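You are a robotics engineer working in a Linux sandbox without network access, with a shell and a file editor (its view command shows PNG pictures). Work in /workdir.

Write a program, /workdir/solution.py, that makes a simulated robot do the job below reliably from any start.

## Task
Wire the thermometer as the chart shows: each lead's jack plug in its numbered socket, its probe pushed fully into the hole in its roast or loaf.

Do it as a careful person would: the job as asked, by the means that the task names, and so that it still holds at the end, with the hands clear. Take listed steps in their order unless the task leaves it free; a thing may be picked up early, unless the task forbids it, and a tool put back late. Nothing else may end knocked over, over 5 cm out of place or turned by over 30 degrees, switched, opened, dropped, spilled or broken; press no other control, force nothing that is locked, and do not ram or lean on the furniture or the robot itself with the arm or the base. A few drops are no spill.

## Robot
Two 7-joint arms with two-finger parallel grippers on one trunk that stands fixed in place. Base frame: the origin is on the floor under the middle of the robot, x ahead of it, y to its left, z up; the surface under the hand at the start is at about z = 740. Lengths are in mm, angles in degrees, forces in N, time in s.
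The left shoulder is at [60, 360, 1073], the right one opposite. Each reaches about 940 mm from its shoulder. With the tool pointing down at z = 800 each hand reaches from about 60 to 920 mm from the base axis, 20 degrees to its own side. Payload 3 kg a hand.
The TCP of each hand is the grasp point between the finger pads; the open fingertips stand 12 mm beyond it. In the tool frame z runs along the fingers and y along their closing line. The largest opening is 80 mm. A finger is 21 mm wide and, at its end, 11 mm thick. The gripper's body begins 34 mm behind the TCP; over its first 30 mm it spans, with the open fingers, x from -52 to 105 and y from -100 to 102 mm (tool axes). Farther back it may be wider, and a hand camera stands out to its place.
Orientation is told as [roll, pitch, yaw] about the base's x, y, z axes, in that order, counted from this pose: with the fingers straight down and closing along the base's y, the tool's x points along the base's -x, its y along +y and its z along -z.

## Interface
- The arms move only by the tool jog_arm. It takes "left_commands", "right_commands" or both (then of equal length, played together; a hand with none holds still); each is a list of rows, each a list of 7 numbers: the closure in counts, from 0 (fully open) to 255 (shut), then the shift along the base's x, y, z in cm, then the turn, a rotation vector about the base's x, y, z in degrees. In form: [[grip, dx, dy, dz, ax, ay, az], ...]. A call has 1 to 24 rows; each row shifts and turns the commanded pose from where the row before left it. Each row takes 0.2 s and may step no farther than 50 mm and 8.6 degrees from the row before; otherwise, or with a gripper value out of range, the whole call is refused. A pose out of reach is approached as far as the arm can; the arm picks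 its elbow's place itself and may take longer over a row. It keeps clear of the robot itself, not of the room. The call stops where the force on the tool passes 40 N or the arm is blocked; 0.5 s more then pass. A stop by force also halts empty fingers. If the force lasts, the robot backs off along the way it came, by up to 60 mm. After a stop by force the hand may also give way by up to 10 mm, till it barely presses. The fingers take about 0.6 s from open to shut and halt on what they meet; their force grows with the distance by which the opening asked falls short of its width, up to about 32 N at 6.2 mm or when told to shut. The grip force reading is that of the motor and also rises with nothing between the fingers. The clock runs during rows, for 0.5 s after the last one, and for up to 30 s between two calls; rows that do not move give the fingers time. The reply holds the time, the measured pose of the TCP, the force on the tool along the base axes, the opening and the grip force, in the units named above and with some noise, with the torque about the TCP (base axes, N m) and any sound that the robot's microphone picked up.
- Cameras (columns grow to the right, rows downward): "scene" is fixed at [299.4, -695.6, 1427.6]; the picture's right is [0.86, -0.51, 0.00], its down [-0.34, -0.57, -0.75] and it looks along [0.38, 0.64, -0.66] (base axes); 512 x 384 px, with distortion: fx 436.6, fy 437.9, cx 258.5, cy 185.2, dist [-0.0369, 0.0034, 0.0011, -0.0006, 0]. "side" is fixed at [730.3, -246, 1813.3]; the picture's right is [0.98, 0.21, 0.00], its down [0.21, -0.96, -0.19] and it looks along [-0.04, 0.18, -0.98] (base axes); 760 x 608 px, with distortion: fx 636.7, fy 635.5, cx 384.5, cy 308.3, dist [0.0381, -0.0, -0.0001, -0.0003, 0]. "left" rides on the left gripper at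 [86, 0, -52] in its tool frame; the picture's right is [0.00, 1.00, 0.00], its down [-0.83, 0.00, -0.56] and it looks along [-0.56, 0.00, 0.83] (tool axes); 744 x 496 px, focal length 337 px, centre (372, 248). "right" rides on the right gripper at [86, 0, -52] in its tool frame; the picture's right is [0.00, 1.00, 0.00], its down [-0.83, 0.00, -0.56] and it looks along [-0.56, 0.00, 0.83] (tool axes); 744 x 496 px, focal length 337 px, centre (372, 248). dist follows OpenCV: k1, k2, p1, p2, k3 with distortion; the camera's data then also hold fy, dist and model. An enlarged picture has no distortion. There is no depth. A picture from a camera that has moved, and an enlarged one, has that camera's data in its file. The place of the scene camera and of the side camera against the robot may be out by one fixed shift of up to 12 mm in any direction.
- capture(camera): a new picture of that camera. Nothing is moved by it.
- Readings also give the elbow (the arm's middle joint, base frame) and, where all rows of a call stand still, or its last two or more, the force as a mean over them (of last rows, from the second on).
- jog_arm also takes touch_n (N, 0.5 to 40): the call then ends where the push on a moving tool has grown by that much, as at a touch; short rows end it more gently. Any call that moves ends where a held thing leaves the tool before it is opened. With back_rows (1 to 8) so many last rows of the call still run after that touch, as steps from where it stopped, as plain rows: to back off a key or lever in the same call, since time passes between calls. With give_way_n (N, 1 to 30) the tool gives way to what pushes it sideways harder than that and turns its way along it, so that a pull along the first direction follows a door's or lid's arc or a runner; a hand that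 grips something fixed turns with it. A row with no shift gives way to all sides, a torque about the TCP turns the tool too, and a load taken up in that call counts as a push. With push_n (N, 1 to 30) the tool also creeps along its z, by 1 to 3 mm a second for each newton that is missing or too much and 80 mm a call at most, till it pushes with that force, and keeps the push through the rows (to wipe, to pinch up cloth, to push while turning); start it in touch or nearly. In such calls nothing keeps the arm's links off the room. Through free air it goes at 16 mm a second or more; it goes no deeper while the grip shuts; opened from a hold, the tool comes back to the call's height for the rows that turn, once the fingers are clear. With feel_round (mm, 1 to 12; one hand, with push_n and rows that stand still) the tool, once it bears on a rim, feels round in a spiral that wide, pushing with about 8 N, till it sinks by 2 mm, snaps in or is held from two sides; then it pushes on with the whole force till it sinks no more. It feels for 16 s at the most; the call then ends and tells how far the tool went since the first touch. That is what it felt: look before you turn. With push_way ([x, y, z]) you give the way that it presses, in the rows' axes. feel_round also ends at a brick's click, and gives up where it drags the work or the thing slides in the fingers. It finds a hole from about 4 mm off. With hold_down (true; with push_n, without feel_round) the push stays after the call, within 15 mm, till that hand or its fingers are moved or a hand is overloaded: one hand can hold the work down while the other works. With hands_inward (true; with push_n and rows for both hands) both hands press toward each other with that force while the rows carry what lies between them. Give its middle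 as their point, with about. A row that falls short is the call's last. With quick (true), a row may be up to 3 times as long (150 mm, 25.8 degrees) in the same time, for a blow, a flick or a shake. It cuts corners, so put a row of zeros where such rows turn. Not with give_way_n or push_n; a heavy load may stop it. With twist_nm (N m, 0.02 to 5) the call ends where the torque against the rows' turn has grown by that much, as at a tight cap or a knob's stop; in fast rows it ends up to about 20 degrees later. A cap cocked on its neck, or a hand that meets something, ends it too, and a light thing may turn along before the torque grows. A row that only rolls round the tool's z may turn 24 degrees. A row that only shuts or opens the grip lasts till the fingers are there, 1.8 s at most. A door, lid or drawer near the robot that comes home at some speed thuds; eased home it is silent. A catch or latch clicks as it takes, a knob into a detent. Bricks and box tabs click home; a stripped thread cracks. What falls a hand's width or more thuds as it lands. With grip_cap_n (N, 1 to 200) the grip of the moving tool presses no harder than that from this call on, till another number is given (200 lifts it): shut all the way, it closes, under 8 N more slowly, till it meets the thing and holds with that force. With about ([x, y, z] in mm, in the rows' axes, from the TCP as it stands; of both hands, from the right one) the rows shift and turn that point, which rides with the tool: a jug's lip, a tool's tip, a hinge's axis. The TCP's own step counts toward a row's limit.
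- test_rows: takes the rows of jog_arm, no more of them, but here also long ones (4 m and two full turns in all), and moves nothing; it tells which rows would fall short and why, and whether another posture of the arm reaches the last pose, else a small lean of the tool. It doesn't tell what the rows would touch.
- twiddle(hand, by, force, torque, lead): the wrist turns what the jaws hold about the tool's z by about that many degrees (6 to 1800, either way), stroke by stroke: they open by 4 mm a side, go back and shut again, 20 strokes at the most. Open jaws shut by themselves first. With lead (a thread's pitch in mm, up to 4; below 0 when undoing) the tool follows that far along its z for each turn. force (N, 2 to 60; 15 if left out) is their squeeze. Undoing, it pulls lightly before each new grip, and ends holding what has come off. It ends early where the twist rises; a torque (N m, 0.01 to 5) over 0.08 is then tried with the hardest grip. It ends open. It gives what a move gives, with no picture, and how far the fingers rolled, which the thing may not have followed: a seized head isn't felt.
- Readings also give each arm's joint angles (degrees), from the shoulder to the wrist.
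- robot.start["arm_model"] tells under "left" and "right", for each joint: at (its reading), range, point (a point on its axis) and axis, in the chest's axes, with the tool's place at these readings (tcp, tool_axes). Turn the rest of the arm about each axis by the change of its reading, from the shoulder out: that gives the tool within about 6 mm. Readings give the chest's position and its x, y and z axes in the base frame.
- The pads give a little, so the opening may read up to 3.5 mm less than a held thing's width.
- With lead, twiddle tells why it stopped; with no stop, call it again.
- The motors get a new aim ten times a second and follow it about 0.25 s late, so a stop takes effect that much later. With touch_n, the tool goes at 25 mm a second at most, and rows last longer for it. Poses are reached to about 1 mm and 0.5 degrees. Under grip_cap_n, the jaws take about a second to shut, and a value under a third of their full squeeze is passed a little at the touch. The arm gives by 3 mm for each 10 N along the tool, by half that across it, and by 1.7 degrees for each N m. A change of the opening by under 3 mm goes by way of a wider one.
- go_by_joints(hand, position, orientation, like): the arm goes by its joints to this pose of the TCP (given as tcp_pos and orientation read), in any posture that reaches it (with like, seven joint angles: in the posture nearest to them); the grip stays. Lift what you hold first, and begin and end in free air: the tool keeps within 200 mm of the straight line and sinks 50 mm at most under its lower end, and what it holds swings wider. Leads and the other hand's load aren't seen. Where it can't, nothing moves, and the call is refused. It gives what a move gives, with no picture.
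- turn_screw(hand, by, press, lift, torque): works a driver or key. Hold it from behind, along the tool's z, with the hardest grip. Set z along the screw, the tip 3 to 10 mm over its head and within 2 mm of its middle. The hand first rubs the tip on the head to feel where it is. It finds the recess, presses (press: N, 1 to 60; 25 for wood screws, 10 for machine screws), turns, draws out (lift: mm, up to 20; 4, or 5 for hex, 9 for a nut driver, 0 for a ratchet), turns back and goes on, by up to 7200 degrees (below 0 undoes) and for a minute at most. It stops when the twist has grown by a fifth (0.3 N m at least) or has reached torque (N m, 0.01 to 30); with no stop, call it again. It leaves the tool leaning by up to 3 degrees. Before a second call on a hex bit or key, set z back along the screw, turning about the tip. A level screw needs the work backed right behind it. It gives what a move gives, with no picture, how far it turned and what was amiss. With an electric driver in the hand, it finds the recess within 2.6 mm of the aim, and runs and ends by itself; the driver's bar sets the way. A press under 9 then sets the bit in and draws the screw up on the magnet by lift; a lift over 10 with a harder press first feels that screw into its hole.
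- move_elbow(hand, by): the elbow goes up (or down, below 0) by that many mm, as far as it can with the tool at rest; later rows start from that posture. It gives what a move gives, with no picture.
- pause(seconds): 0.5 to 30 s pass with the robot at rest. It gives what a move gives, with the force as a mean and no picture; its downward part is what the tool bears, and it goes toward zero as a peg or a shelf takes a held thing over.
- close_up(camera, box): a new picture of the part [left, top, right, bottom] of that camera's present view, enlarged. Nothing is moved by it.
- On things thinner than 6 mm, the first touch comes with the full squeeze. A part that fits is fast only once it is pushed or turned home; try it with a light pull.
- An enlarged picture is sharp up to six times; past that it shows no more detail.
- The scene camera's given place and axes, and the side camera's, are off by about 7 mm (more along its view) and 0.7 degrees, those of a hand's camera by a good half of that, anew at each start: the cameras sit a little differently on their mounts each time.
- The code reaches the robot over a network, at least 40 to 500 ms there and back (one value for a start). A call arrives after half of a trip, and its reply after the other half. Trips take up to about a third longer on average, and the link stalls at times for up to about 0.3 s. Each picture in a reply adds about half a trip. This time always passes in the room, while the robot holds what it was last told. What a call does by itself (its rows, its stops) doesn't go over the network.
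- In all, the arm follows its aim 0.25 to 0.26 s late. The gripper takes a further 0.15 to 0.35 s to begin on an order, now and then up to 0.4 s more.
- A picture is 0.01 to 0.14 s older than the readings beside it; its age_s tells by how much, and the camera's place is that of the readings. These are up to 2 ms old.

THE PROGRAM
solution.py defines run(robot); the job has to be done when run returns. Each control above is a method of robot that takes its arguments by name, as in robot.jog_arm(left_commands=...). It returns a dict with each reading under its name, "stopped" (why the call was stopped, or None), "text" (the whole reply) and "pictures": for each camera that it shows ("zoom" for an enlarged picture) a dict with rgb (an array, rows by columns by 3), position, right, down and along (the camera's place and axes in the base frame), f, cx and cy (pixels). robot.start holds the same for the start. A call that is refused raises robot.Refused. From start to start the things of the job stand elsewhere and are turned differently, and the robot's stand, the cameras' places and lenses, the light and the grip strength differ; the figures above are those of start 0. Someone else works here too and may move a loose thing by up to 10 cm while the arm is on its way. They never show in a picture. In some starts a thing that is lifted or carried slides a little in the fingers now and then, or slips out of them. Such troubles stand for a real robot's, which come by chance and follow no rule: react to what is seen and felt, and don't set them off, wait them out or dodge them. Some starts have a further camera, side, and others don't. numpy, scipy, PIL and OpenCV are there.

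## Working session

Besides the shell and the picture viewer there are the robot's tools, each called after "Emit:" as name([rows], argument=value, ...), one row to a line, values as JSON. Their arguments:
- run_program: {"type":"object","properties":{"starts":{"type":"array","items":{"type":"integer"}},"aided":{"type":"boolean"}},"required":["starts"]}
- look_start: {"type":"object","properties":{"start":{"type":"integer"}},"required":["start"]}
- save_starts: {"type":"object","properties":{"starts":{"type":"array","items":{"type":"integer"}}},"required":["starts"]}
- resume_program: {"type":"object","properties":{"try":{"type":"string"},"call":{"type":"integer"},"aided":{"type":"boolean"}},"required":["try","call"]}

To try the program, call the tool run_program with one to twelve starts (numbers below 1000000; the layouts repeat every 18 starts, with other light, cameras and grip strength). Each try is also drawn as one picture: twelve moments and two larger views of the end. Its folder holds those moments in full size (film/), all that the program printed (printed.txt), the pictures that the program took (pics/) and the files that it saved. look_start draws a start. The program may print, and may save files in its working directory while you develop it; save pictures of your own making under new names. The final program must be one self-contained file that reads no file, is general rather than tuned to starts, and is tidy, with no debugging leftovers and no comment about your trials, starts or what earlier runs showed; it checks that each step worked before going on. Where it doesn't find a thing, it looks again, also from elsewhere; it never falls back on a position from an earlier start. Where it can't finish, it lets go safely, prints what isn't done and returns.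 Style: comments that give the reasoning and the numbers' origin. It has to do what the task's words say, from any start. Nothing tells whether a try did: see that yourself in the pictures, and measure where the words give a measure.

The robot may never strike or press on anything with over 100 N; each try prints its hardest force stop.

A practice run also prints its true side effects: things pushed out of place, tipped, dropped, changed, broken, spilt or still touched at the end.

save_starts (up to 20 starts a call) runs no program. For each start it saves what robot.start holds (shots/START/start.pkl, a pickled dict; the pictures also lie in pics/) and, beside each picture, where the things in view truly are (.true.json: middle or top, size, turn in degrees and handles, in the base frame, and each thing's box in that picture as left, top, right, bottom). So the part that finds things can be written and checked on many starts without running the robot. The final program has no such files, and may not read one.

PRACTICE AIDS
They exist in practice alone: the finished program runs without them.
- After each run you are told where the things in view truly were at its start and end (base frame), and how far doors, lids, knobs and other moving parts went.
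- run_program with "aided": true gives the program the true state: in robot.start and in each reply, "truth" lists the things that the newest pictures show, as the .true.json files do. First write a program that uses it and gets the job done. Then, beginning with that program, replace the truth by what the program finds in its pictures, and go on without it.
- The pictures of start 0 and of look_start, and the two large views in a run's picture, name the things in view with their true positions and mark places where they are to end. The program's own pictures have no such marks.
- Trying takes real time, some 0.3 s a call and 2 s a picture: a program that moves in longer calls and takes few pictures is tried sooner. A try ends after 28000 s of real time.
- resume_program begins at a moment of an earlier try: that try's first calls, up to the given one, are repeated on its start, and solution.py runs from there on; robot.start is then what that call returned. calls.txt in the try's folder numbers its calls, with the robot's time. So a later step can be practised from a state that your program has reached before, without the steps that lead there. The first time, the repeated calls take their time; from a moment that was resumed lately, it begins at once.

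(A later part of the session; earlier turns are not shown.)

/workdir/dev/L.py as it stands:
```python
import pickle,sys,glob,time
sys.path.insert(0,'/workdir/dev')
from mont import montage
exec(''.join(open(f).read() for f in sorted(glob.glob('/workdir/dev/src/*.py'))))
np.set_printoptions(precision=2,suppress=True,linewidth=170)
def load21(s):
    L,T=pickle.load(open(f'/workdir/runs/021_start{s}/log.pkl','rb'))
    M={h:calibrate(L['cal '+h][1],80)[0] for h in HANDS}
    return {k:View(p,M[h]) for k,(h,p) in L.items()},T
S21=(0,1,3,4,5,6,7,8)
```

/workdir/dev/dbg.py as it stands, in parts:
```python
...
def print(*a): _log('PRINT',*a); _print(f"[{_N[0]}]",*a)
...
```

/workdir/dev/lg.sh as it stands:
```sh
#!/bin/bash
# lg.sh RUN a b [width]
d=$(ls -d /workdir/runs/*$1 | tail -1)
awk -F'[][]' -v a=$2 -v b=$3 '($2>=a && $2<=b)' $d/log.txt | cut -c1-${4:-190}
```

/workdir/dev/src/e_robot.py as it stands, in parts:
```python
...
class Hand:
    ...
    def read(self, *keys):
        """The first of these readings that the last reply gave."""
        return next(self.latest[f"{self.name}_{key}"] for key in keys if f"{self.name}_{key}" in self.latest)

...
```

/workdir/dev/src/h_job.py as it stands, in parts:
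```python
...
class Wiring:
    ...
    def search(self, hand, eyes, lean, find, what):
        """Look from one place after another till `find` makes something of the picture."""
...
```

Emit:
run_program(starts=[1,4,5], aided=true)

```text
start 1: the program ran to its end; ended at 2348 s after 1113 calls; force stops 1, the hardest at 40 N; side effects: none; picture: runs/025_start1/film.png
truly, at the start (base frame, mm): blue probe lead middle [651.0, -66.0, 743.0]; blue jack plug middle [644.0, 199.0, 746.0], turned 172.0 degrees; blue probe middle [663.0, -355.0, 747.0], turned -10.0 degrees; yellow probe lead middle [540.0, 63.0, 742.0]; yellow jack plug middle [532.0, -207.0, 746.0], turned 180.0 degrees; yellow probe middle [551.0, 359.0, 747.0], turned -3.0 degrees; green probe lead middle [690.0, 83.0, 742.0]; green jack plug middle [716.0, -187.0, 746.0], turned -173.0 degrees; green probe middle [668.0, 377.0, 747.0], turned -4.0 degrees; red probe lead middle [659.0, 54.0, 743.0]; red jack plug middle [711.0, 318.0, 746.0], turned 174.0 degrees; red probe middle [614.0, -237.0, 747.0], turned -11.0 degrees; grey thermometer middle [787.0, 9.0, 804.0], turned -83.0 degrees; pork roast middle [848.0, -185.0, 782.0], turned -88.0 degrees; meat loaf middle [856.0, -325.0, 780.0], turned -88.0 degrees; roasting tin middle [853.0, -255.0, 749.0], turned -88.0 degrees
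truly, at the end (base frame, mm): blue probe lead middle [604.0, -49.0, 789.0]; blue jack plug middle [718.0, 58.0, 788.0], turned 58.0 degrees; blue probe middle [756.0, -160.0, 785.0], turned -102.0 degrees; yellow probe lead middle [596.0, 86.0, 755.0]; yellow jack plug middle [723.0, 21.0, 788.0], turned 97.0 degrees; yellow probe middle [752.0, 193.0, 785.0], turned -90.0 degrees; green probe lead middle [652.0, 126.0, 763.0]; green jack plug middle [727.0, -17.0, 788.0], turned 96.0 degrees; green probe middle [756.0, 334.0, 785.0], turned -95.0 degrees; red probe lead middle [553.0, -64.0, 700.0]; red jack plug middle [730.0, -55.0, 788.0], turned -85.0 degrees; red probe middle [492.0, -91.0, 468.0], turned 65.0 degrees; beef roast middle [838.0, 332.0, 786.0], turned -91.0 degrees; bread loaf middle [842.0, 192.0, 794.0], turned -91.0 degrees; meat loaf middle [856.0, -325.0, 780.0], turned -88.0 degrees; pork roast middle [840.0, -176.0, 782.0], turned -100.0 degrees
[144] green plug: the hand met something on its way down
[228] green plug: the pin did not find the socket
[247] green plug: the hand met something on its way down
[355] green plug: no hand reaches both it and its place
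[477] green plug: it is not where it was seen
[506] red probe: no hand reaches both it and its place
[547] green plug: it is not where it was seen
[566] green plug: it is not where it was seen
[585] yellow plug: it is not where it was seen
[625] red probe: the hand met something on its way down
[643] red probe: the hand met something on its way down
[673] green plug: it can't be made out in the fingers
[700] red plug: no hand reaches both it and its place
[717] red plug: the hand met something on its way down
[735] red plug: the hand met something on its way down
[754] red plug: the hand met something on its way down
[772] red plug: the hand met something on its way down
[792] yellow plug: it is not where it was seen
[812] yellow plug: it is not where it was seen
[830] red plug: the hand met something on its way down
[848] red plug: the hand met something on its way down
[867] yellow plug: the hand met something on its way down
[886] yellow plug: it is not where it was seen
[964] yellow plug: the hand met something on its way down
[1036] blue probe: the hand met something on its way down
[1054] blue probe: the hand met something on its way down
[1072] blue probe: the hand met something on its way down
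[1090] blue probe: the hand met something on its way down
[1109] blue probe: the hand met something on its way down
[1113] Not done: blue probe, red probe
16:s-bl 70:s-yl 122:m-rr 142:r-gl 150:r-gl 162:r-gl 174:s-gl 238:s-gl 251:r-rl 263:m-gr 283:s-rl 333:r-gl 345:s-gl 359:s-yr 399:r-rr 417:s-br 472:m-gl 492:s-rr 520:r-gl 542:s-gl 562:s-gl 581:s-yl 600:r-gl 622:m-rr 640:m-rr 658:s-gl 690:s-rl 714:m-rl 732:m-rl 751:m-rl 769:m-rr 787:s-yl 807:s-yl 827:m-rl 845:m-rl 864:m-yl 882:s-yl 901:s-gl 961:s-yl 979:s-gr 1033:r-br 1052:r-br 1070:r-br 1088:r-br 1106:r-br

start 4: the program ran to its end; ended at 977 s after 528 calls; force stops 0; side effects: none; picture: runs/025_start4/film.png
truly, at the start (base frame, mm): blue probe lead middle [671.0, 29.0, 743.0]; blue jack plug middle [635.0, 296.0, 746.0], turned -79.0 degrees; blue probe middle [680.0, -267.0, 747.0], turned 1.0 degrees; yellow probe lead middle [574.0, 184.0, 742.0]; yellow jack plug middle [547.0, -86.0, 746.0], turned 176.0 degrees; yellow probe middle [605.0, 478.0, 747.0], turned -7.0 degrees; green probe lead middle [651.0, 129.0, 742.0]; green jack plug middle [664.0, -141.0, 746.0], turned -178.0 degrees; green probe middle [649.0, 425.0, 747.0], turned 2.0 degrees; red probe lead middle [645.0, 175.0, 743.0]; red jack plug middle [709.0, 437.0, 746.0], turned 173.0 degrees; red probe middle [612.0, -113.0, 747.0], turned 7.0 degrees; meat loaf middle [822.0, -230.0, 780.0], turned -97.0 degrees; pork roast middle [835.0, -91.0, 782.0], turned -97.0 degrees; roasting tin middle [830.0, -161.0, 749.0], turned -97.0 degrees; grey thermometer middle [804.0, 108.0, 804.0], turned -92.0 degrees
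truly, at the end (base frame, mm): blue probe lead middle [676.0, 53.0, 755.0]; blue jack plug middle [744.0, 168.0, 788.0], turned -74.0 degrees; blue probe middle [754.0, -81.0, 785.0], turned -97.0 degrees; yellow probe lead middle [620.0, 178.0, 758.0]; yellow jack plug middle [742.0, 130.0, 788.0], turned 113.0 degrees; yellow probe middle [769.0, 302.0, 785.0], turned -84.0 degrees; green probe lead middle [665.0, 240.0, 765.0]; green jack plug middle [741.0, 92.0, 788.0], turned 73.0 degrees; green probe middle [783.0, 443.0, 785.0], turned 93.0 degrees; red probe lead middle [668.0, -21.0, 765.0]; red jack plug middle [739.0, 54.0, 788.0], turned -92.0 degrees; red probe middle [738.0, -219.0, 785.0], turned -100.0 degrees; meat loaf middle [824.0, -230.0, 780.0], turned -97.0 degrees; pork roast middle [838.0, -91.0, 782.0], turned -97.0 degrees; bread loaf middle [859.0, 307.0, 794.0], turned -87.0 degrees; beef roast middle [864.0, 448.0, 786.0], turned -87.0 degrees
[528] All four leads are wired.
18:s-yl 73:s-bl 129:m-rr 147:r-gl 159:s-gl 217:r-rl 229:m-gr 249:s-rl 303:s-yr 354:s-gr 403:r-br 415:m-rr 433:s-br 480:s-rr

start 5: the program ran to its end; ended at 862 s after 445 calls; force stops 0; side effects: none; picture: runs/025_start5/film.png
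truly, at the start (base frame, mm): blue probe lead middle [625.0, 55.0, 742.0]; blue jack plug middle [622.0, 325.0, 746.0], turned -177.0 degrees; blue probe middle [633.0, -241.0, 747.0], turned 0.0 degrees; yellow probe lead middle [548.0, -2.0, 742.0]; yellow jack plug middle [532.0, -272.0, 746.0], turned 178.0 degrees; yellow probe middle [567.0, 294.0, 747.0], turned -5.0 degrees; green probe lead middle [664.0, 52.0, 742.0]; green jack plug middle [665.0, -219.0, 746.0], turned -178.0 degrees; green probe middle [663.0, 348.0, 747.0], turned -1.0 degrees; red probe lead middle [635.0, -74.0, 743.0]; red jack plug middle [618.0, 196.0, 746.0], turned -89.0 degrees; red probe middle [648.0, -370.0, 747.0], turned 2.0 degrees; grey thermometer middle [813.0, 10.0, 804.0], turned -90.0 degrees; bread loaf middle [871.0, 219.0, 794.0], turned -82.0 degrees; beef roast middle [844.0, 357.0, 786.0], turned -82.0 degrees; roasting tin middle [859.0, 288.0, 749.0], turned -82.0 degrees
truly, at the end (base frame, mm): blue probe lead middle [652.0, -12.0, 757.0]; blue jack plug middle [752.0, 67.0, 788.0], turned 94.0 degrees; blue probe middle [735.0, -188.0, 785.0], turned 93.0 degrees; yellow probe lead middle [622.0, 94.0, 757.0]; yellow jack plug middle [752.0, 29.0, 788.0], turned -92.0 degrees; yellow probe middle [784.0, 207.0, 785.0], turned -80.0 degrees; green probe lead middle [671.0, 139.0, 759.0]; green jack plug middle [751.0, -9.0, 788.0], turned 83.0 degrees; green probe middle [786.0, 349.0, 785.0], turned 98.0 degrees; red probe lead middle [658.0, -131.0, 761.0]; red jack plug middle [752.0, -47.0, 788.0], turned -90.0 degrees; red probe middle [744.0, -327.0, 785.0], turned -87.0 degrees; meat loaf middle [832.0, -322.0, 780.0], turned -87.0 degrees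; pork roast middle [821.0, -182.0, 782.0], turned -87.0 degrees; bread loaf middle [872.0, 220.0, 794.0], turned -82.0 degrees; roasting tin middle [827.0, -252.0, 749.0], turned -87.0 degrees
[445] All four leads are wired.
16:s-bl 65:s-yl 115:s-rl 170:m-br 189:r-gl 201:s-gl 253:s-yr 294:s-br 337:s-rr 383:r-gr 395:s-gr
```

```bash
cd /workdir; python3 dev/ortho.py 025_start1 2,3,4,6,7,8,11,12,13,14,15,16,17,18; grep -n "LOOSE\|STEP\|PRINT" runs/025_start1/log.txt | cut -d: -f2- | cut -c1-230 | sed -n 5,52p
```

```text
14
[122] LOOSE blue probe [665 -333] -100 c0; yellow probe [543 350] 74 c0; green plug [715 -182] -81 c0; green probe [665 357] 87 c0; red plug [708 316] 79 c0; red probe [617 -217] -100 c0; 
[122] STEP move red probe cost 0.0 r 7.3 [616.8 -216.7 752.5] [616.8 -216.7 755.5] [545.9 -192.7 787.5]
[142] LOOSE blue probe [661 -332] -82 c0; yellow probe [544 351] 74 c0; green plug [715 -183] -83 c0; green probe [666 358] 87 c0; red plug [709 317] 78 c0; red probe [545 -191] -90 c0; 
[142] STEP rake green plug [723.6 -153.7 755 ] 64
[144] PRINT green plug: the hand met something on its way down
[150] LOOSE blue probe [660 -330] -82 c0; yellow probe [544 350] 74 c0; green plug [714 -183] -81 c0; green probe [666 357] 87 c0; red plug [709 316] 77 c0; red probe [544 -190] -90 c0; 
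[150] STEP rake green plug [731.7 -182.5 755 ] 73
[162] LOOSE blue probe [661 -332] -82 c0; yellow probe [544 350] 74 c0; green plug [640 -175] -116 c0; green probe [667 357] 87 c0; red plug [709 316] 78 c0; red probe [544 -193] -92 c0; 
[162] STEP rake green plug [657.4 -175 755 ] 25
[174] LOOSE blue probe [661 -331] -82 c0; yellow probe [544 352] 74 c0; green plug [617 -167] -122 c0; green probe [667 359] 88 c0; red plug [709 317] 77 c0; red probe [543 -193] -92 c0; 
[174] STEP seat green plug [616.8 -167.4 745.4] -122 False
[228] PRINT green plug: the pin did not find the socket
[238] LOOSE blue probe [662 -331] -82 c0; yellow probe [544 351] 74 c0; green plug [629 -170] -134 c0; green probe [684 356] 94 c0; red plug [709 317] 80 c0; red probe [545 -192] -92 c0; 
[238] STEP seat green plug [629.1 -169.9 745.5] -134 True
[247] PRINT green plug: the hand met something on its way down
[251] LOOSE blue probe [661 -330] -82 c0; yellow probe [545 351] 74 c0; green plug [628 -170] -134 c0; green probe [686 357] 94 c0; red plug [711 318] 81 c0; red probe [544 -192] -92 c0; 
[251] STEP rake red plug [717.9 288.7 755 ] 71
[263] LOOSE blue probe [660 -331] -82 c0; yellow probe [544 351] 74 c0; green plug [627 -169] -134 c0; green probe [631 353] 91 c0; red plug [643 324] 87 c0; red probe [528 -191] -95 c0; 
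[263] STEP move green probe cost 3.3 r 7.3 [630.5 369 752.5] [630.5 369 755.5] [589.3 297 787.5]
[283] LOOSE blue probe [661 -330] -82 c0; yellow probe [543 350] 74 c0; green plug [630 -168] -163 c0; green probe [588 283] 94 c0; red plug [646 324] 91 c0; red probe [530 -191] -95 c0; 
[283] STEP seat red plug [646 323.7 746.2] 91 False
[333] LOOSE blue probe [658 -325] -44 c0; yellow probe [544 350] 72 c0; green plug [630 -169] -166 c0; green probe [591 284] 95 c0; red probe [638 -1] -43 c93; 
[333] STEP rake green plug [647 -169 755] 25
[345] LOOSE blue probe [656 -325] -43 c0; yellow probe [545 351] 72 c0; green plug [621 -169] -171 c0; green probe [592 284] 95 c0; red probe [637 -2] -44 c94; 
[345] STEP seat green plug [621 -169.4 745.6] -171 False
[355] PRINT green plug: no hand reaches both it and its place
[359] LOOSE blue probe [657 -326] -44 c0; yellow probe [545 351] 72 c0; green plug [622 -170] -172 c0; green probe [592 285] 95 c0; red probe [637 -0] -42 c95; 
[359] STEP seat yellow probe [544.9 351.3 747 ] 72 False
[399] LOOSE blue probe [657 -327] -44 c0; green plug [622 -170] -171 c0; green probe [592 283] 95 c0; red probe [640 -3] -43 c96; 
[399] STEP rake red probe [658.1 -3.2 755 ] 38
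[417] LOOSE blue probe [655 -325] -45 c0; green plug [621 -168] -170 c0; green probe [591 283] 95 c0; red probe [625 -14] -50 c111; 
[417] STEP seat blue probe [655.3 -324.5 746.6] -45 False
[472] LOOSE green plug [760 -725] -13 c0; green probe [591 282] 96 c0; red probe [621 711] 2 c0; 
[472] STEP move green plug cost 0.0 r 6.3 [760.2 -724.7 752.5] [760.2 -724.7 755.5] [634.4 -484.7 787.5]
[477] PRINT green plug: it is not where it was seen
[492] LOOSE green plug [745 -709] -23 c0; green probe [590 284] 96 c0; red probe [607 712] -179 c0; 
[492] STEP seat red probe [607.1 711.8 747.6] -179 False
[506] PRINT red probe: no hand reaches both it and its place
[520] LOOSE green plug [623 -168] -170 c61; green probe [592 284] 96 c0; red probe [608 712] 178 c0; 
[520] STEP rake green plug [664.1 -162.9 755 ] 45
[542] LOOSE green plug [761 -729] -20 c0; green probe [593 284] 96 c0; red probe [594 721] -89 c35; 
[542] STEP seat green plug [760.9 -729.4 746.1] -20 True
[547] PRINT green plug: it is not where it was seen
[562] LOOSE green plug [742 -700] -94 c0; green probe [590 284] 96 c0; red probe [605 712] 178 c0; 
[562] STEP seat green plug [742.3 -699.5 745.5] -94 False
[566] PRINT green plug: it is not where it was seen
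[581] LOOSE yellow plug [694 620] -93 c0; green plug [761 -724] -11 c0; green probe [592 284] 97 c0; red probe [592 719] -89 c35; GONE yellowplug
[581] STEP seat yellow plug [694.3 620 746 ] -93 False
```

View /workdir/view/a.png

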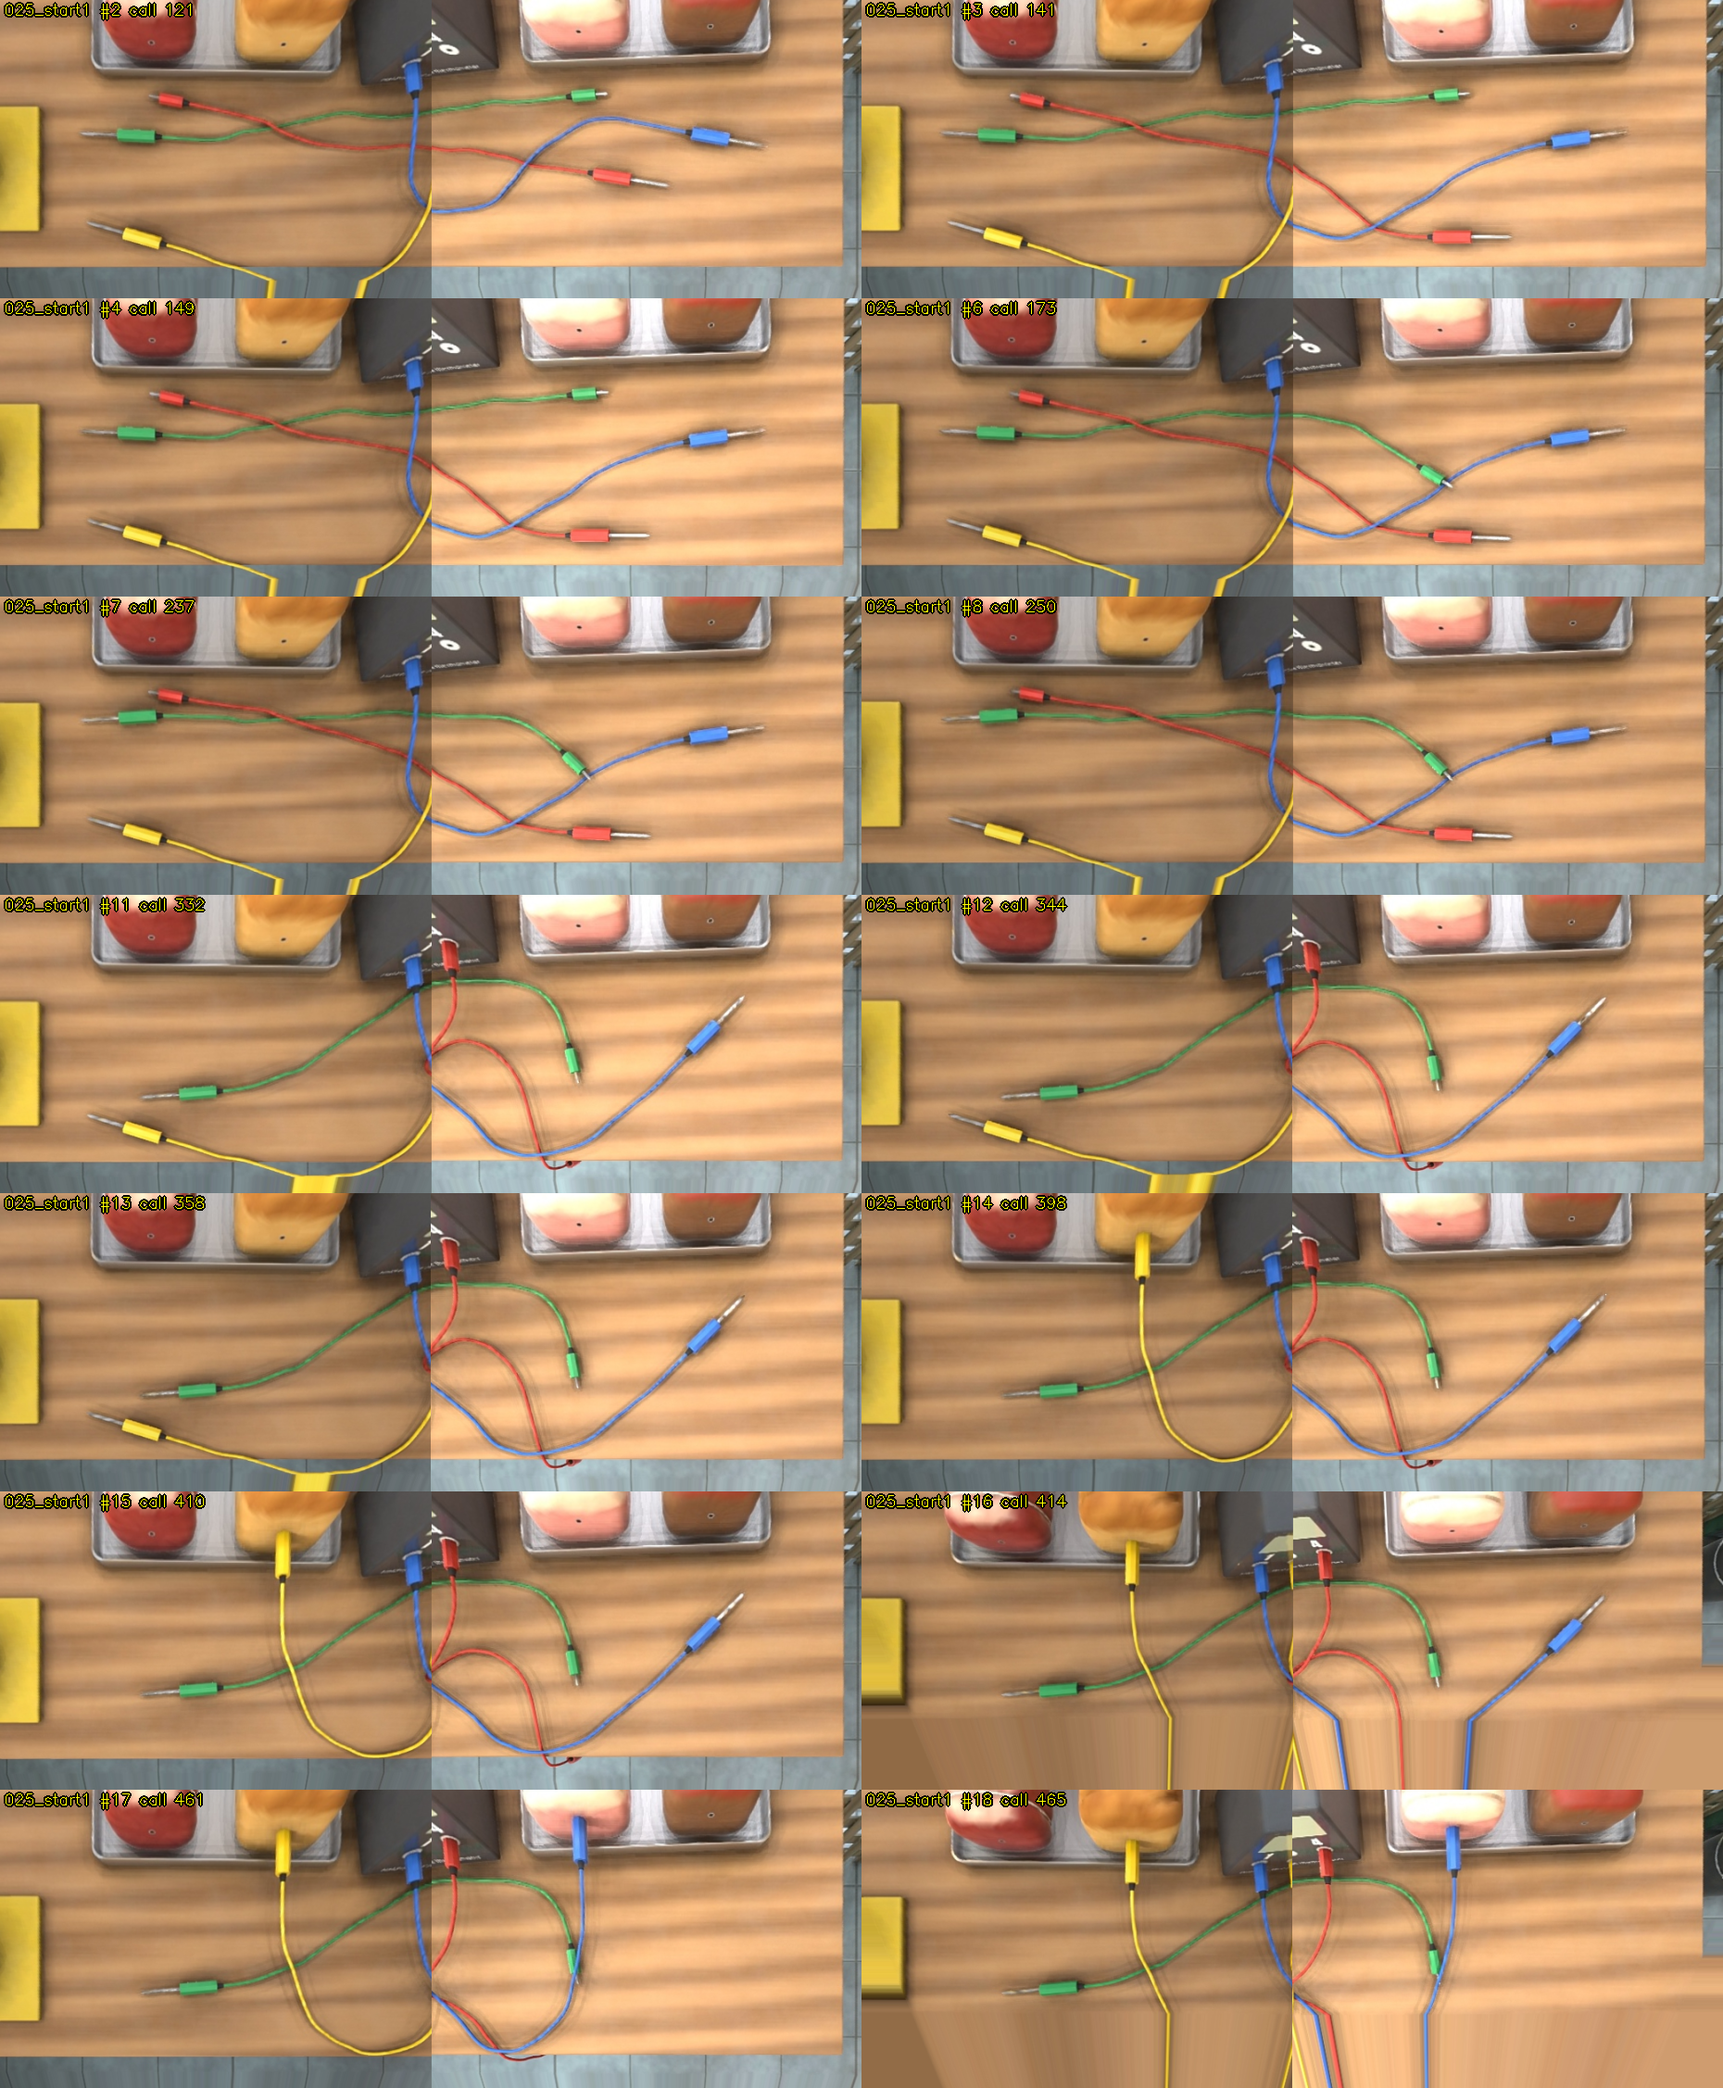

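```bash
cd /workdir && grep -h CHART runs/025_start1/log.txt | cut -c230-; dev/lg.sh 025_start1 143 144 190; dev/lg.sh 025_start1 186 228 170 | grep -v "circ\|fit"; dev/lg.sh 025_start1 239 247 190;  grep -n "40 N\|passed\|blocked" runs/025_start1/log.txt | cut -c1-250
```

```text
84.5]), -0.7), 'bread loaf': (array([752.5, 193.2, 784.5]), -0.7), 'pork roast': (array([765.2, -187.7, 784.5]), 2.3), 'meat loaf': (array([770.9, -327.6, 784.5]), 2.3)}
[143] rake>come_down r 7 g 250 [80.4 123.8 -101.9] [0 -35 0] -> [724.6 -153.4 901.2] [0 -23 0] F [-0.8 -0.1 0 ] w 1.0 T [716 -187 746] 90
[144] rake>come_down r 24 g 250 [-0.9 -0.3 -112.5] touch=6 -> [724.9 -153.6 796.1] [0 -23 0] F [-0.8 -0.4 -0.5] w 1.0 row 24 changed by as much as was asked; the comm T [716 -187 746] 90
[144] PRINT green plug: the hand met something on its way down
[186] carry r 5 g 255 [0 0 59.2] touch=8 -> [620.3 -160.9 812.9] [0 -25 -122] F [-0.1 1 -0.1] w 10.5 T [615 -170 805] 90
[188] carry r 1 g 255 [-11.6 0.5 2.1] touch=8 -> [609.6 -160 816 ] [0 -25 -122] F [-0.1 0.7 -0.7] w 10.5 T [604 -169 807] 90
[189] carry r 22 g 255 [-0.4 128 -1 ] [0 0 129] touch=8 -> [608.5 -33.4 817.2] [0 -25 7] F [0.1 0.6 -0.4] w 10.5 T [621 -32 807] 96
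[190] carry r 6 g 255 [63.4 8.9 -24.1] [0 0 0] touch=8 -> [671.1 -24.3 793.8] [0 -25 8] F [-0.4 0.6 -0.3] w 10.5 T [683 -23 783] 97
[191] __init__>force r 4 g 255 [0 0 0] -> [671.1 -24.4 793.8] [0 -25 8] F [0.1 -0.3 0 ] w 10.5 T [683 -23 783] 97
[192] off [32.2 0.4 2.5] twist [-0.7 6.8 -0.3]
[193] plug_in>line_up r 13 g 255 [19.2 2.9 2.5] [-1 7 0] touch=4 -> [691.3 -21 795.8] [0 -18 7] F [0.3 0.1 -0.3] w 10.5 T [702 -20 783] 90
[194] off [13.4 -1 4.4] twist [-0.4 0.3 -0.2]
[195] plug_in>line_up r 6 g 255 [6.5 -0.2 -0.1] touch=4 -> [697.3 -21.4 795.2] [0 -18 7] F [0.2 -0.1 -0.1] w 10.5 T [708 -20 783] 90
[196] off [8 0.1 5.1] twist [-0.4 0.2 -0.2]
[197] plug_in>feel r 24 g 255 [16.2 1.9 0 ] touch=2.5 -> [705.4 -20.9 795.9] [0 -18 7] F [-0.2 -0.2 -0.5] w 10.5 row 13 changed by as much as was asked; the comm T [715 -
[198] plug_in r 2 g 255 [-3 -0.4 0 ] -> [701.7 -20.3 795 ] [0 -18 7] F [-0.6 0 -0.2] w 10.5 T [712 -19 783] 90
[199] off [3.4 -0.1 5.2] twist [-0.3 0.1 -0.3]
[200] plug_in>line_up r 5 g 255 [0 -0.1 5.2] touch=4 -> [702.2 -20.5 801 ] [0 -18 7] F [-0.1 -0.1 0 ] w 10.5 T [713 -19 789] 90
[201] off [2.7 -0.5 -1 ] twist [-0.4 0.2 -0.4]
[202] plug_in>line_up r 3 g 255 [0.1 -0.5 -1 ] touch=4 -> [702.3 -21.1 799.7] [0 -18 7] F [0.2 0 -0.3] w 10.5 T [712 -20 788] 90
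[203] off [3.7 0.2 -0 ] twist [-0.3 0.1 -0.4]
[204] enter>feel r 16 g 255 [11 1.3 0 ] touch=2.5 -> [705.5 -20.8 799 ] [0 -18 7] F [-0.8 -0.1 -0.5] w 10.5 row 7 changed by as much as was asked; the comma T [715 -19 78
[205] enter>feel r 12 g 255 [7.8 0.9 0 ] touch=2.5 -> [705.5 -20.6 798.9] [0 -18 7] F [-1.5 -0.1 0.2] w 10.5 row 3 changed by as much as was asked; the comma T [715 -19 7
[206] off [0.9 -0 0.4] twist [-0.3 0.1 -0.5]
[207] plug_in r 5 g 255 [0 -0 0.4] push_=2 -> [705.7 -20.6 798.8] [0 -18 7] F [-2.8 -0.8 -0 ] w 10.5 T [715 -19 787] 90
[208] enter>feel r 11 g 255 [7.6 0.9 0 ] touch=2.5 -> [705.5 -20.4 798.9] [0 -18 7] F [-1.5 -0.8 0.6] w 10.5 row 2 changed by as much as was asked; the comma T [715 -19 7
[209] off [0.8 -0.3 0.4] twist [-0.3 0.1 -0.5]
[210] plug_in r 5 g 255 [0.1 -0.4 0.6] push_=2 -> [705.8 -20.8 801.4] [0 -18 7] F [-2.2 0.1 -0.5] w 10.5 T [715 -19 789] 90
[211] enter>feel r 11 g 255 [7.5 0.9 0 ] touch=2.5 -> [705.7 -20.7 801.5] [0 -18 7] F [-2.2 -1.4 0.1] w 10.5 row 3 changed by as much as was asked; the comma T [715 -19 7
[212] off [0.3 0.2 -0.9] twist [-0.4 0.3 -0.4]
[213] plug_in r 7 g 255 [-0 0.4 -1.5] push_=2 -> [705 -20.9 798.4] [0 -18 7] F [-1.8 -0.5 0.1] w 10.5 T [715 -19 787] 90
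[214] enter>feel r 12 g 255 [8.3 1 0 ] touch=2.5 -> [705 -20.8 798.3] [0 -18 7] F [-1.5 -0.4 0.7] w 10.5 row 3 changed by as much as was asked; the comma T [715 -19 787] 
[215] off [0.9 -0.6 0.9] twist [-0.3 0.1 -0.4]
[216] plug_in r 8 g 255 [0.1 -1 1.4] push_=2 -> [705.4 -20 799.8] [0 -18 7] F [-2.2 -0.4 -0.2] w 10.5 T [716 -20 788] 90
[217] enter>feel r 12 g 255 [7.8 0.9 0 ] touch=2.5 -> [705.3 -21.2 800.7] [0 -18 7] F [-1.7 -0.5 -0.4] w 10.5 row 3 changed by as much as was asked; the comma T [715 -19 
[218] off [0.5 -0 -0.8] twist [-0.3 0.1 -0.4]
[219] plug_in r 8 g 255 [0 -0.1 -1.7] push_=2 -> [705.6 -20.6 799 ] [0 -18 7] F [-2.4 -0.1 0.9] w 10.5 T [715 -19 787] 90
[220] enter>feel r 12 g 255 [7.7 0.9 0 ] touch=2.5 -> [705.4 -20.7 798.9] [0 -18 7] F [-1.9 -0.1 0.3] w 10.5 row 4 changed by as much as was asked; the comma T [715 -19 7
[221] off [0.9 -0.1 0.9] twist [-0.2 -0.1 -0.2]
[222] plug_in r 8 g 255 [0 -0.2 1.8] push_=2 -> [705.7 -20.3 801.6] [0 -18 7] F [-2.7 -0.5 -0.5] w 10.5 T [715 -19 789] 90
[223] r 9 g 255 [-34.6 -4.1 0 ] touch=12 -> [671.3 -24.5 800.7] [0 -18 7] F [-0.2 -0.1 0 ] w 10.5 T [681 -23 789] 90
[224] put_back>carry r 4 g 255 [0.6 -0 -7.6] [1 -7 0] touch=8 -> [671.1 -25.9 793.1] [0 -25 8] F [0 -0.3 -0.3] w 10.5 T [683 -24 782] 97
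[225] put_back>carry r 6 g 255 [-61.9 -6.1 21.9] [0 0 0] touch=8 -> [609.8 -30 816 ] [0 -25 8] F [-0.5 0.6 -0.1] w 10.5 T [621 -28 805] 97
[226] put_back>carry r 22 g 255 [-1.1 -130.4 -1 ] [0 0 -129] touch=8 -> [606.3 -163 816.3] [0 -25 -122] F [-0.2 -0.2 0.1] w 10.5 T [601 -173 804] 96
[227] put_back>carry r 1 g 255 [15.2 2.6 -1.3] [0 0 0] touch=8 -> [622.2 -159.8 815.4] [0 -25 -122] F [-0.7 -0.4 0.8] w 10.5 T [616 -169 804] 96
[228] put_back>set_down r 15 g 255 [0 0 -57.6] touch=4 -> [622.3 -159.3 759.6] [0 -25 -122] F [0.8 -0.4 1 ] w 10.5 row 15 changed by as much as was asked; the comm T [616
[228] PRINT green plug: the pin did not find the socket
[239] test [('right', 'row 2, 3 (row 2: joint 2, 7 at its end (1 is at the shoulder); short by 61.0 mm and 1.0 degrees; another posture of the ')]
[240] test [('right', 'row 2, 3 (row 2: joint 2, 7 at its end (1 is at the shoulder); short by 61.0 mm and 1.0 degrees; another posture of the ')]
[241] test [('right', 'row 2, 3 (row 2: joint 2, 7 at its end (1 is at the shoulder); short by 61.0 mm and 1.0 degrees; another posture of the ')]
[242] test [('right', 'row 2, 3 (row 2: joint 2, 7 at its end (1 is at the shoulder); short by 61.0 mm and 1.0 degrees; another posture of the ')]
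[243] test [('right', 'row 2, 3 (row 2: joint 2, 7 at its end (1 is at the shoulder); short by 61.0 mm and 1.0 degrees; another posture of the ')]
[244] test [('right', 'row 2, 3 (row 2: joint 2, 7 at its end (1 is at the shoulder); short by 61.0 mm and 1.0 degrees; another posture of the ')]
[245] test []
[246] grasp>come_down l 20 g 194 [-7.6 -446.4 -100 ] [-43 -18 -128] -> [639.8 -159.6 900.5] [1 -27 -134] F [3.7 11.3 -2 ] w 18.8 T [626 -173 747] 90
[247] grasp>come_down l 24 g 194 [-3.7 -3.2 -100.5] [2 0 -1] touch=6 -> [639.4 -161.3 899.3] [1 -27 -134] F [0.4 0.1 0.2] w 18.8 row 2 changed by as much as was asked (hand on t T [626 -173 
[247] PRINT green plug: the hand met something on its way down
186:[154] rake>touch_down r 18 g 250 [0 0 -21] touch=3 -> [731 -182.7 755.3] [0 -23 0] F [0 0.8 0.4] w 1.0 row 14 passed its limit at 40 N (the readings ar T [716 -187 746] 90
```

```bash
cd /workdir && head -3 runs/025_start1/calls.txt | cut -c1-300; sed -n '144p;154p;246p;247p' runs/025_start1/calls.txt | cut -c1-400; grep -h "changed by\|passed" runs/025_start*/log.txt | grep -o "^\[[0-9]*\] [a-z_>]*" | cut -d' ' -f2 | sort | uniq -c; dev/lg.sh 025_start1 151 157 190; dev/lg.sh 025_start1 293 300 190 | grep -v "circ\|fit"; ls runs/025_start1/pics | head -5
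```

```text
1 2.2 s jog_arm
2 2.8 s close_up
3 5.4 s jog_arm
144 316.6 s jog_arm
154 343.0 s jog_arm
246 544.0 s jog_arm
247 545.5 s jog_arm
     60 enter>feel
      2 grasp>come_down
     25 grasp>touch_down
      9 lay_aside>come_down
      6 lay_aside>touch_down
     13 plug_in>feel
      1 put_back>set_down
      6 rake>come_down
     12 rake>touch_down
[151] rake>come_down r 7 g 250 [87.4 94.7 -102.1] [0 -35 0] -> [730.8 -183.7 901.7] [0 -23 0] F [0.1 -1 0.8] w 1.0 T [716 -187 746] 90
[152] rake>come_down r 24 g 250 [0.8 1 -112.9] [0 0 0] touch=6 -> [731 -183.8 787.3] [0 -23 0] F [-0.5 -0.6 -0.1] w 1.0 T [716 -187 746] 90
[153] rake>come_down r 7 g 250 [0.1 0.2 -17.8] touch=6 -> [731.3 -182.1 769.2] [0 -23 0] F [0.2 -0.2 0.1] w 1.0 T [716 -187 746] 90
[154] rake>touch_down r 18 g 250 [0 0 -21] touch=3 -> [731 -182.7 755.3] [0 -23 0] F [0 0.8 0.4] w 1.0 row 14 passed its limit at 40 N (the readings ar T [716 -187 746] 90
[155] rake>rake r 19 g 250 [-73.3 0 0 ] push_=2 -> [656.3 -182.3 755.7] [0 -23 0] F [0.2 0.1 -0.8] w 1.0 T [639 -177 746] 90
[156] rake>rake r 5 g 250 [4 0 30] -> [660.2 -183.3 785.4] [0 -23 0] F [0 0.8 -0.9] w 1.0 T [639 -177 746] 90
[157] park>aim_camera l 2 g 0 [0.8 -0.4 -0 ] -> [644.5 282 1001 ] [0 12 0] F [-0.6 -0.1 0.1] w 79.8 T [639 -177 746] 90
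[293] grasp>open_to l 2 g 255 [0 0 0] -> [647.2 315.5 755.6] [0 -25 90] F [0.1 -0 0.1] w 11.4 T [647 327 747] 90
[294] carry l 5 g 255 [0 0 59.4] touch=8 -> [649.3 315.9 815.3] [0 -25 90] F [-0.4 0.4 -0.2] w 11.4 T [648 327 806] 90
[296] carry l 5 g 255 [-40.2 -0.4 -0.3] touch=8 -> [607.1 314.6 814.6] [0 -25 90] F [-1.3 0.3 0 ] w 11.4 T [607 327 806] 90
[297] carry l 22 g 255 [2.5 -385.3 0.4] [0 0 -83] touch=8 -> [609.2 -71 814.4] [0 -24 8] F [0 0.1 -0.8] w 11.4 T [621 -69 806] 90
[298] carry l 6 g 255 [67 8.4 -22.2] [0 0 0] touch=8 -> [674.9 -63.9 791.8] [0 -25 7] F [-0.2 0.4 -0.1] w 11.1 T [688 -61 783] 90
[299] __init__>force l 4 g 255 [0 0 0] -> [675.2 -63.9 792.3] [0 -25 8] F [-0.2 0 0 ] w 11.1 T [688 -61 784] 90
[300] off [32.7 0.1 3.7] twist [-0.2 0.2 -0.6]
000_left.json
000_left.png
000_right.json
000_right.png
000_scene.json
```

```bash
cd /workdir && for s in 4 5; do grep -h "push\|make_room\|enter\|give_way\|tool \[" runs/025_start$s/log.txt | awk '/STEP/ {print} {print}' | grep -c . ; done; python3 - <<'EOF'
import re
for s in (4,5,1):
    L=open(f'/workdir/runs/025_start{s}/log.txt').read().split('\n'); cur=None
    for l in L:
        if 'STEP' in l or 'PRINT' in l:
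            if cur and cur['lean']: print(s,cur['n'],'lean',cur['lean'][0],cur['lean'][-1],'feel',cur['feel'],'room',cur['room'],'F',cur['F'],'slid' ,cur['sl'])
            cur=dict(n=' '.join(l.split()[:5]),lean=[],feel=0,room='',F=[],sl=0,held=False) if 'STEP seat' in l else None
        elif cur:
            if 'carry' in l: cur['held']=True
            m=re.search(r'lean (\S+)',l)
            if m and cur['held']: cur['lean'].append(m.group(1))
            if 'feel' in l: cur['feel']+=1
            if 'plug_in' in l and 'push_=2' in l: cur['sl']+=1
            m=re.search(r'make_room . (\d+) g 255 \[0 0 0\] (\[.*?\])',l)
            if m: cur['room']+=m.group(2)
            m=re.search(r'>push [lr] .* F \[ ?(\S+)',l)
            if m: cur['F'].append(round(float(m.group(1))))
EOF
```

```text
233
200
4 [18] STEP seat yellow plug lean 23.3 23.5 feel 3 room [0 -8 0] F [-1, -2, -3, -5, -6, -6] slid 0
4 [73] STEP seat blue plug lean 25.5 24.9 feel 5 room [0 -8 0] F [-3, -5, -6, -6] slid 2
4 [159] STEP seat green plug lean 24.9 25.0 feel 3 room [0 -8 0] F [-1, -2, -2, -4, -5, -6, -6] slid 0
4 [249] STEP seat red plug lean 22.5 27.0 feel 4 room [0 -8 0] F [-3, -3, -4, -6, -8, -6] slid 1
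4 [303] STEP seat yellow probe lean 15.9 14.4 feel 2 room [0 -6 1] F [0, 0, -2, -3, -4, -3, -3, -3] slid 0
4 [354] STEP seat green probe lean 15.7 15.9 feel 3 room  F [0, 0, -3, -3, -6, -3, -3, -3, -3, -3, -4, -4, -5, -10] slid 0
4 [433] STEP seat blue probe lean 15.1 15.1 feel 3 room  F [-2, 0, -1, -2, -6, -5, -5, -5, -6, -7] slid 0
4 [480] STEP seat red probe lean 14.4 14.6 feel 3 room  F [-1, -4, -4, -5, -5, -5, -5, -4, -8] slid 0
5 [16] STEP seat blue plug lean 24.3 24.7 feel 3 room [0 -10 0] F [-2, -2, -5, -7, -6, -6] slid 0
5 [65] STEP seat yellow plug lean 23.5 23.8 feel 3 room [0 -10 -2] F [-2, -3, -4, -7, -6, -7] slid 0
5 [115] STEP seat red plug lean 25.5 25.5 feel 5 room [0 -6 1] F [-2, -3, -6, -7, -6] slid 1
5 [201] STEP seat green plug lean 24.9 24.9 feel 4 room [0 -8 0] F [-3, -7, -9, -7] slid 1
5 [253] STEP seat yellow probe lean 15.6 15.7 feel 3 room [0 -2 0] F [-1, -1, -3, -3, -3, -3, -3] slid 0
5 [294] STEP seat blue probe lean 15.5 15.5 feel 3 room  F [-2, -1, -3, -4, -4, -3, -5] slid 0
5 [337] STEP seat red probe lean 15.9 15.6 feel 2 room [0 -2 0] F [0, -2, -4, -4, -4, -4, -4] slid 0
5 [395] STEP seat green probe lean 14.9 15.4 feel 4 room  F [-3, -2, -6, -6, -6, -3, -4, -3, -2, -5, -5, -6] slid 0
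1 [16] STEP seat blue plug lean 24.7 24.6 feel 4 room [1 -8 0] F [-4, -6, -6, -6] slid 1
1 [70] STEP seat yellow plug lean 24.8 25.0 feel 5 room [1 -8 0] F [-4, -6, -6, -6] slid 1
1 [174] STEP seat green plug lean 24.8 18.1 feel 8 room  F [] slid 6
1 [283] STEP seat red plug lean 24.6 25.9 feel 3 room [1 -8 0] F [-2, -2, -4, -8, -6, -6] slid 0
1 [359] STEP seat yellow probe lean 15.8 15.8 feel 2 room [0 -8 1] F [-1, -1, -3, -4, -3, -4, -4] slid 0
1 [417] STEP seat blue probe lean 15.7 15.9 feel 2 room [0 -6 -1] F [-1, -1, -3, -4, -4, -2, -3] slid 0
1 [658] STEP seat green plug lean 24.1 22.8 feel 0 room  F [] slid 0
1 [901] STEP seat green plug lean 29.6 25.0 feel 3 room [1 -10 0] F [-2, -3, -5, -6, -6, -7] slid 0
1 [979] STEP seat green probe lean 15.5 15.4 feel 4 room  F [-2, -1, -6, -5, -6, -5, -4, -8] slid 0
```

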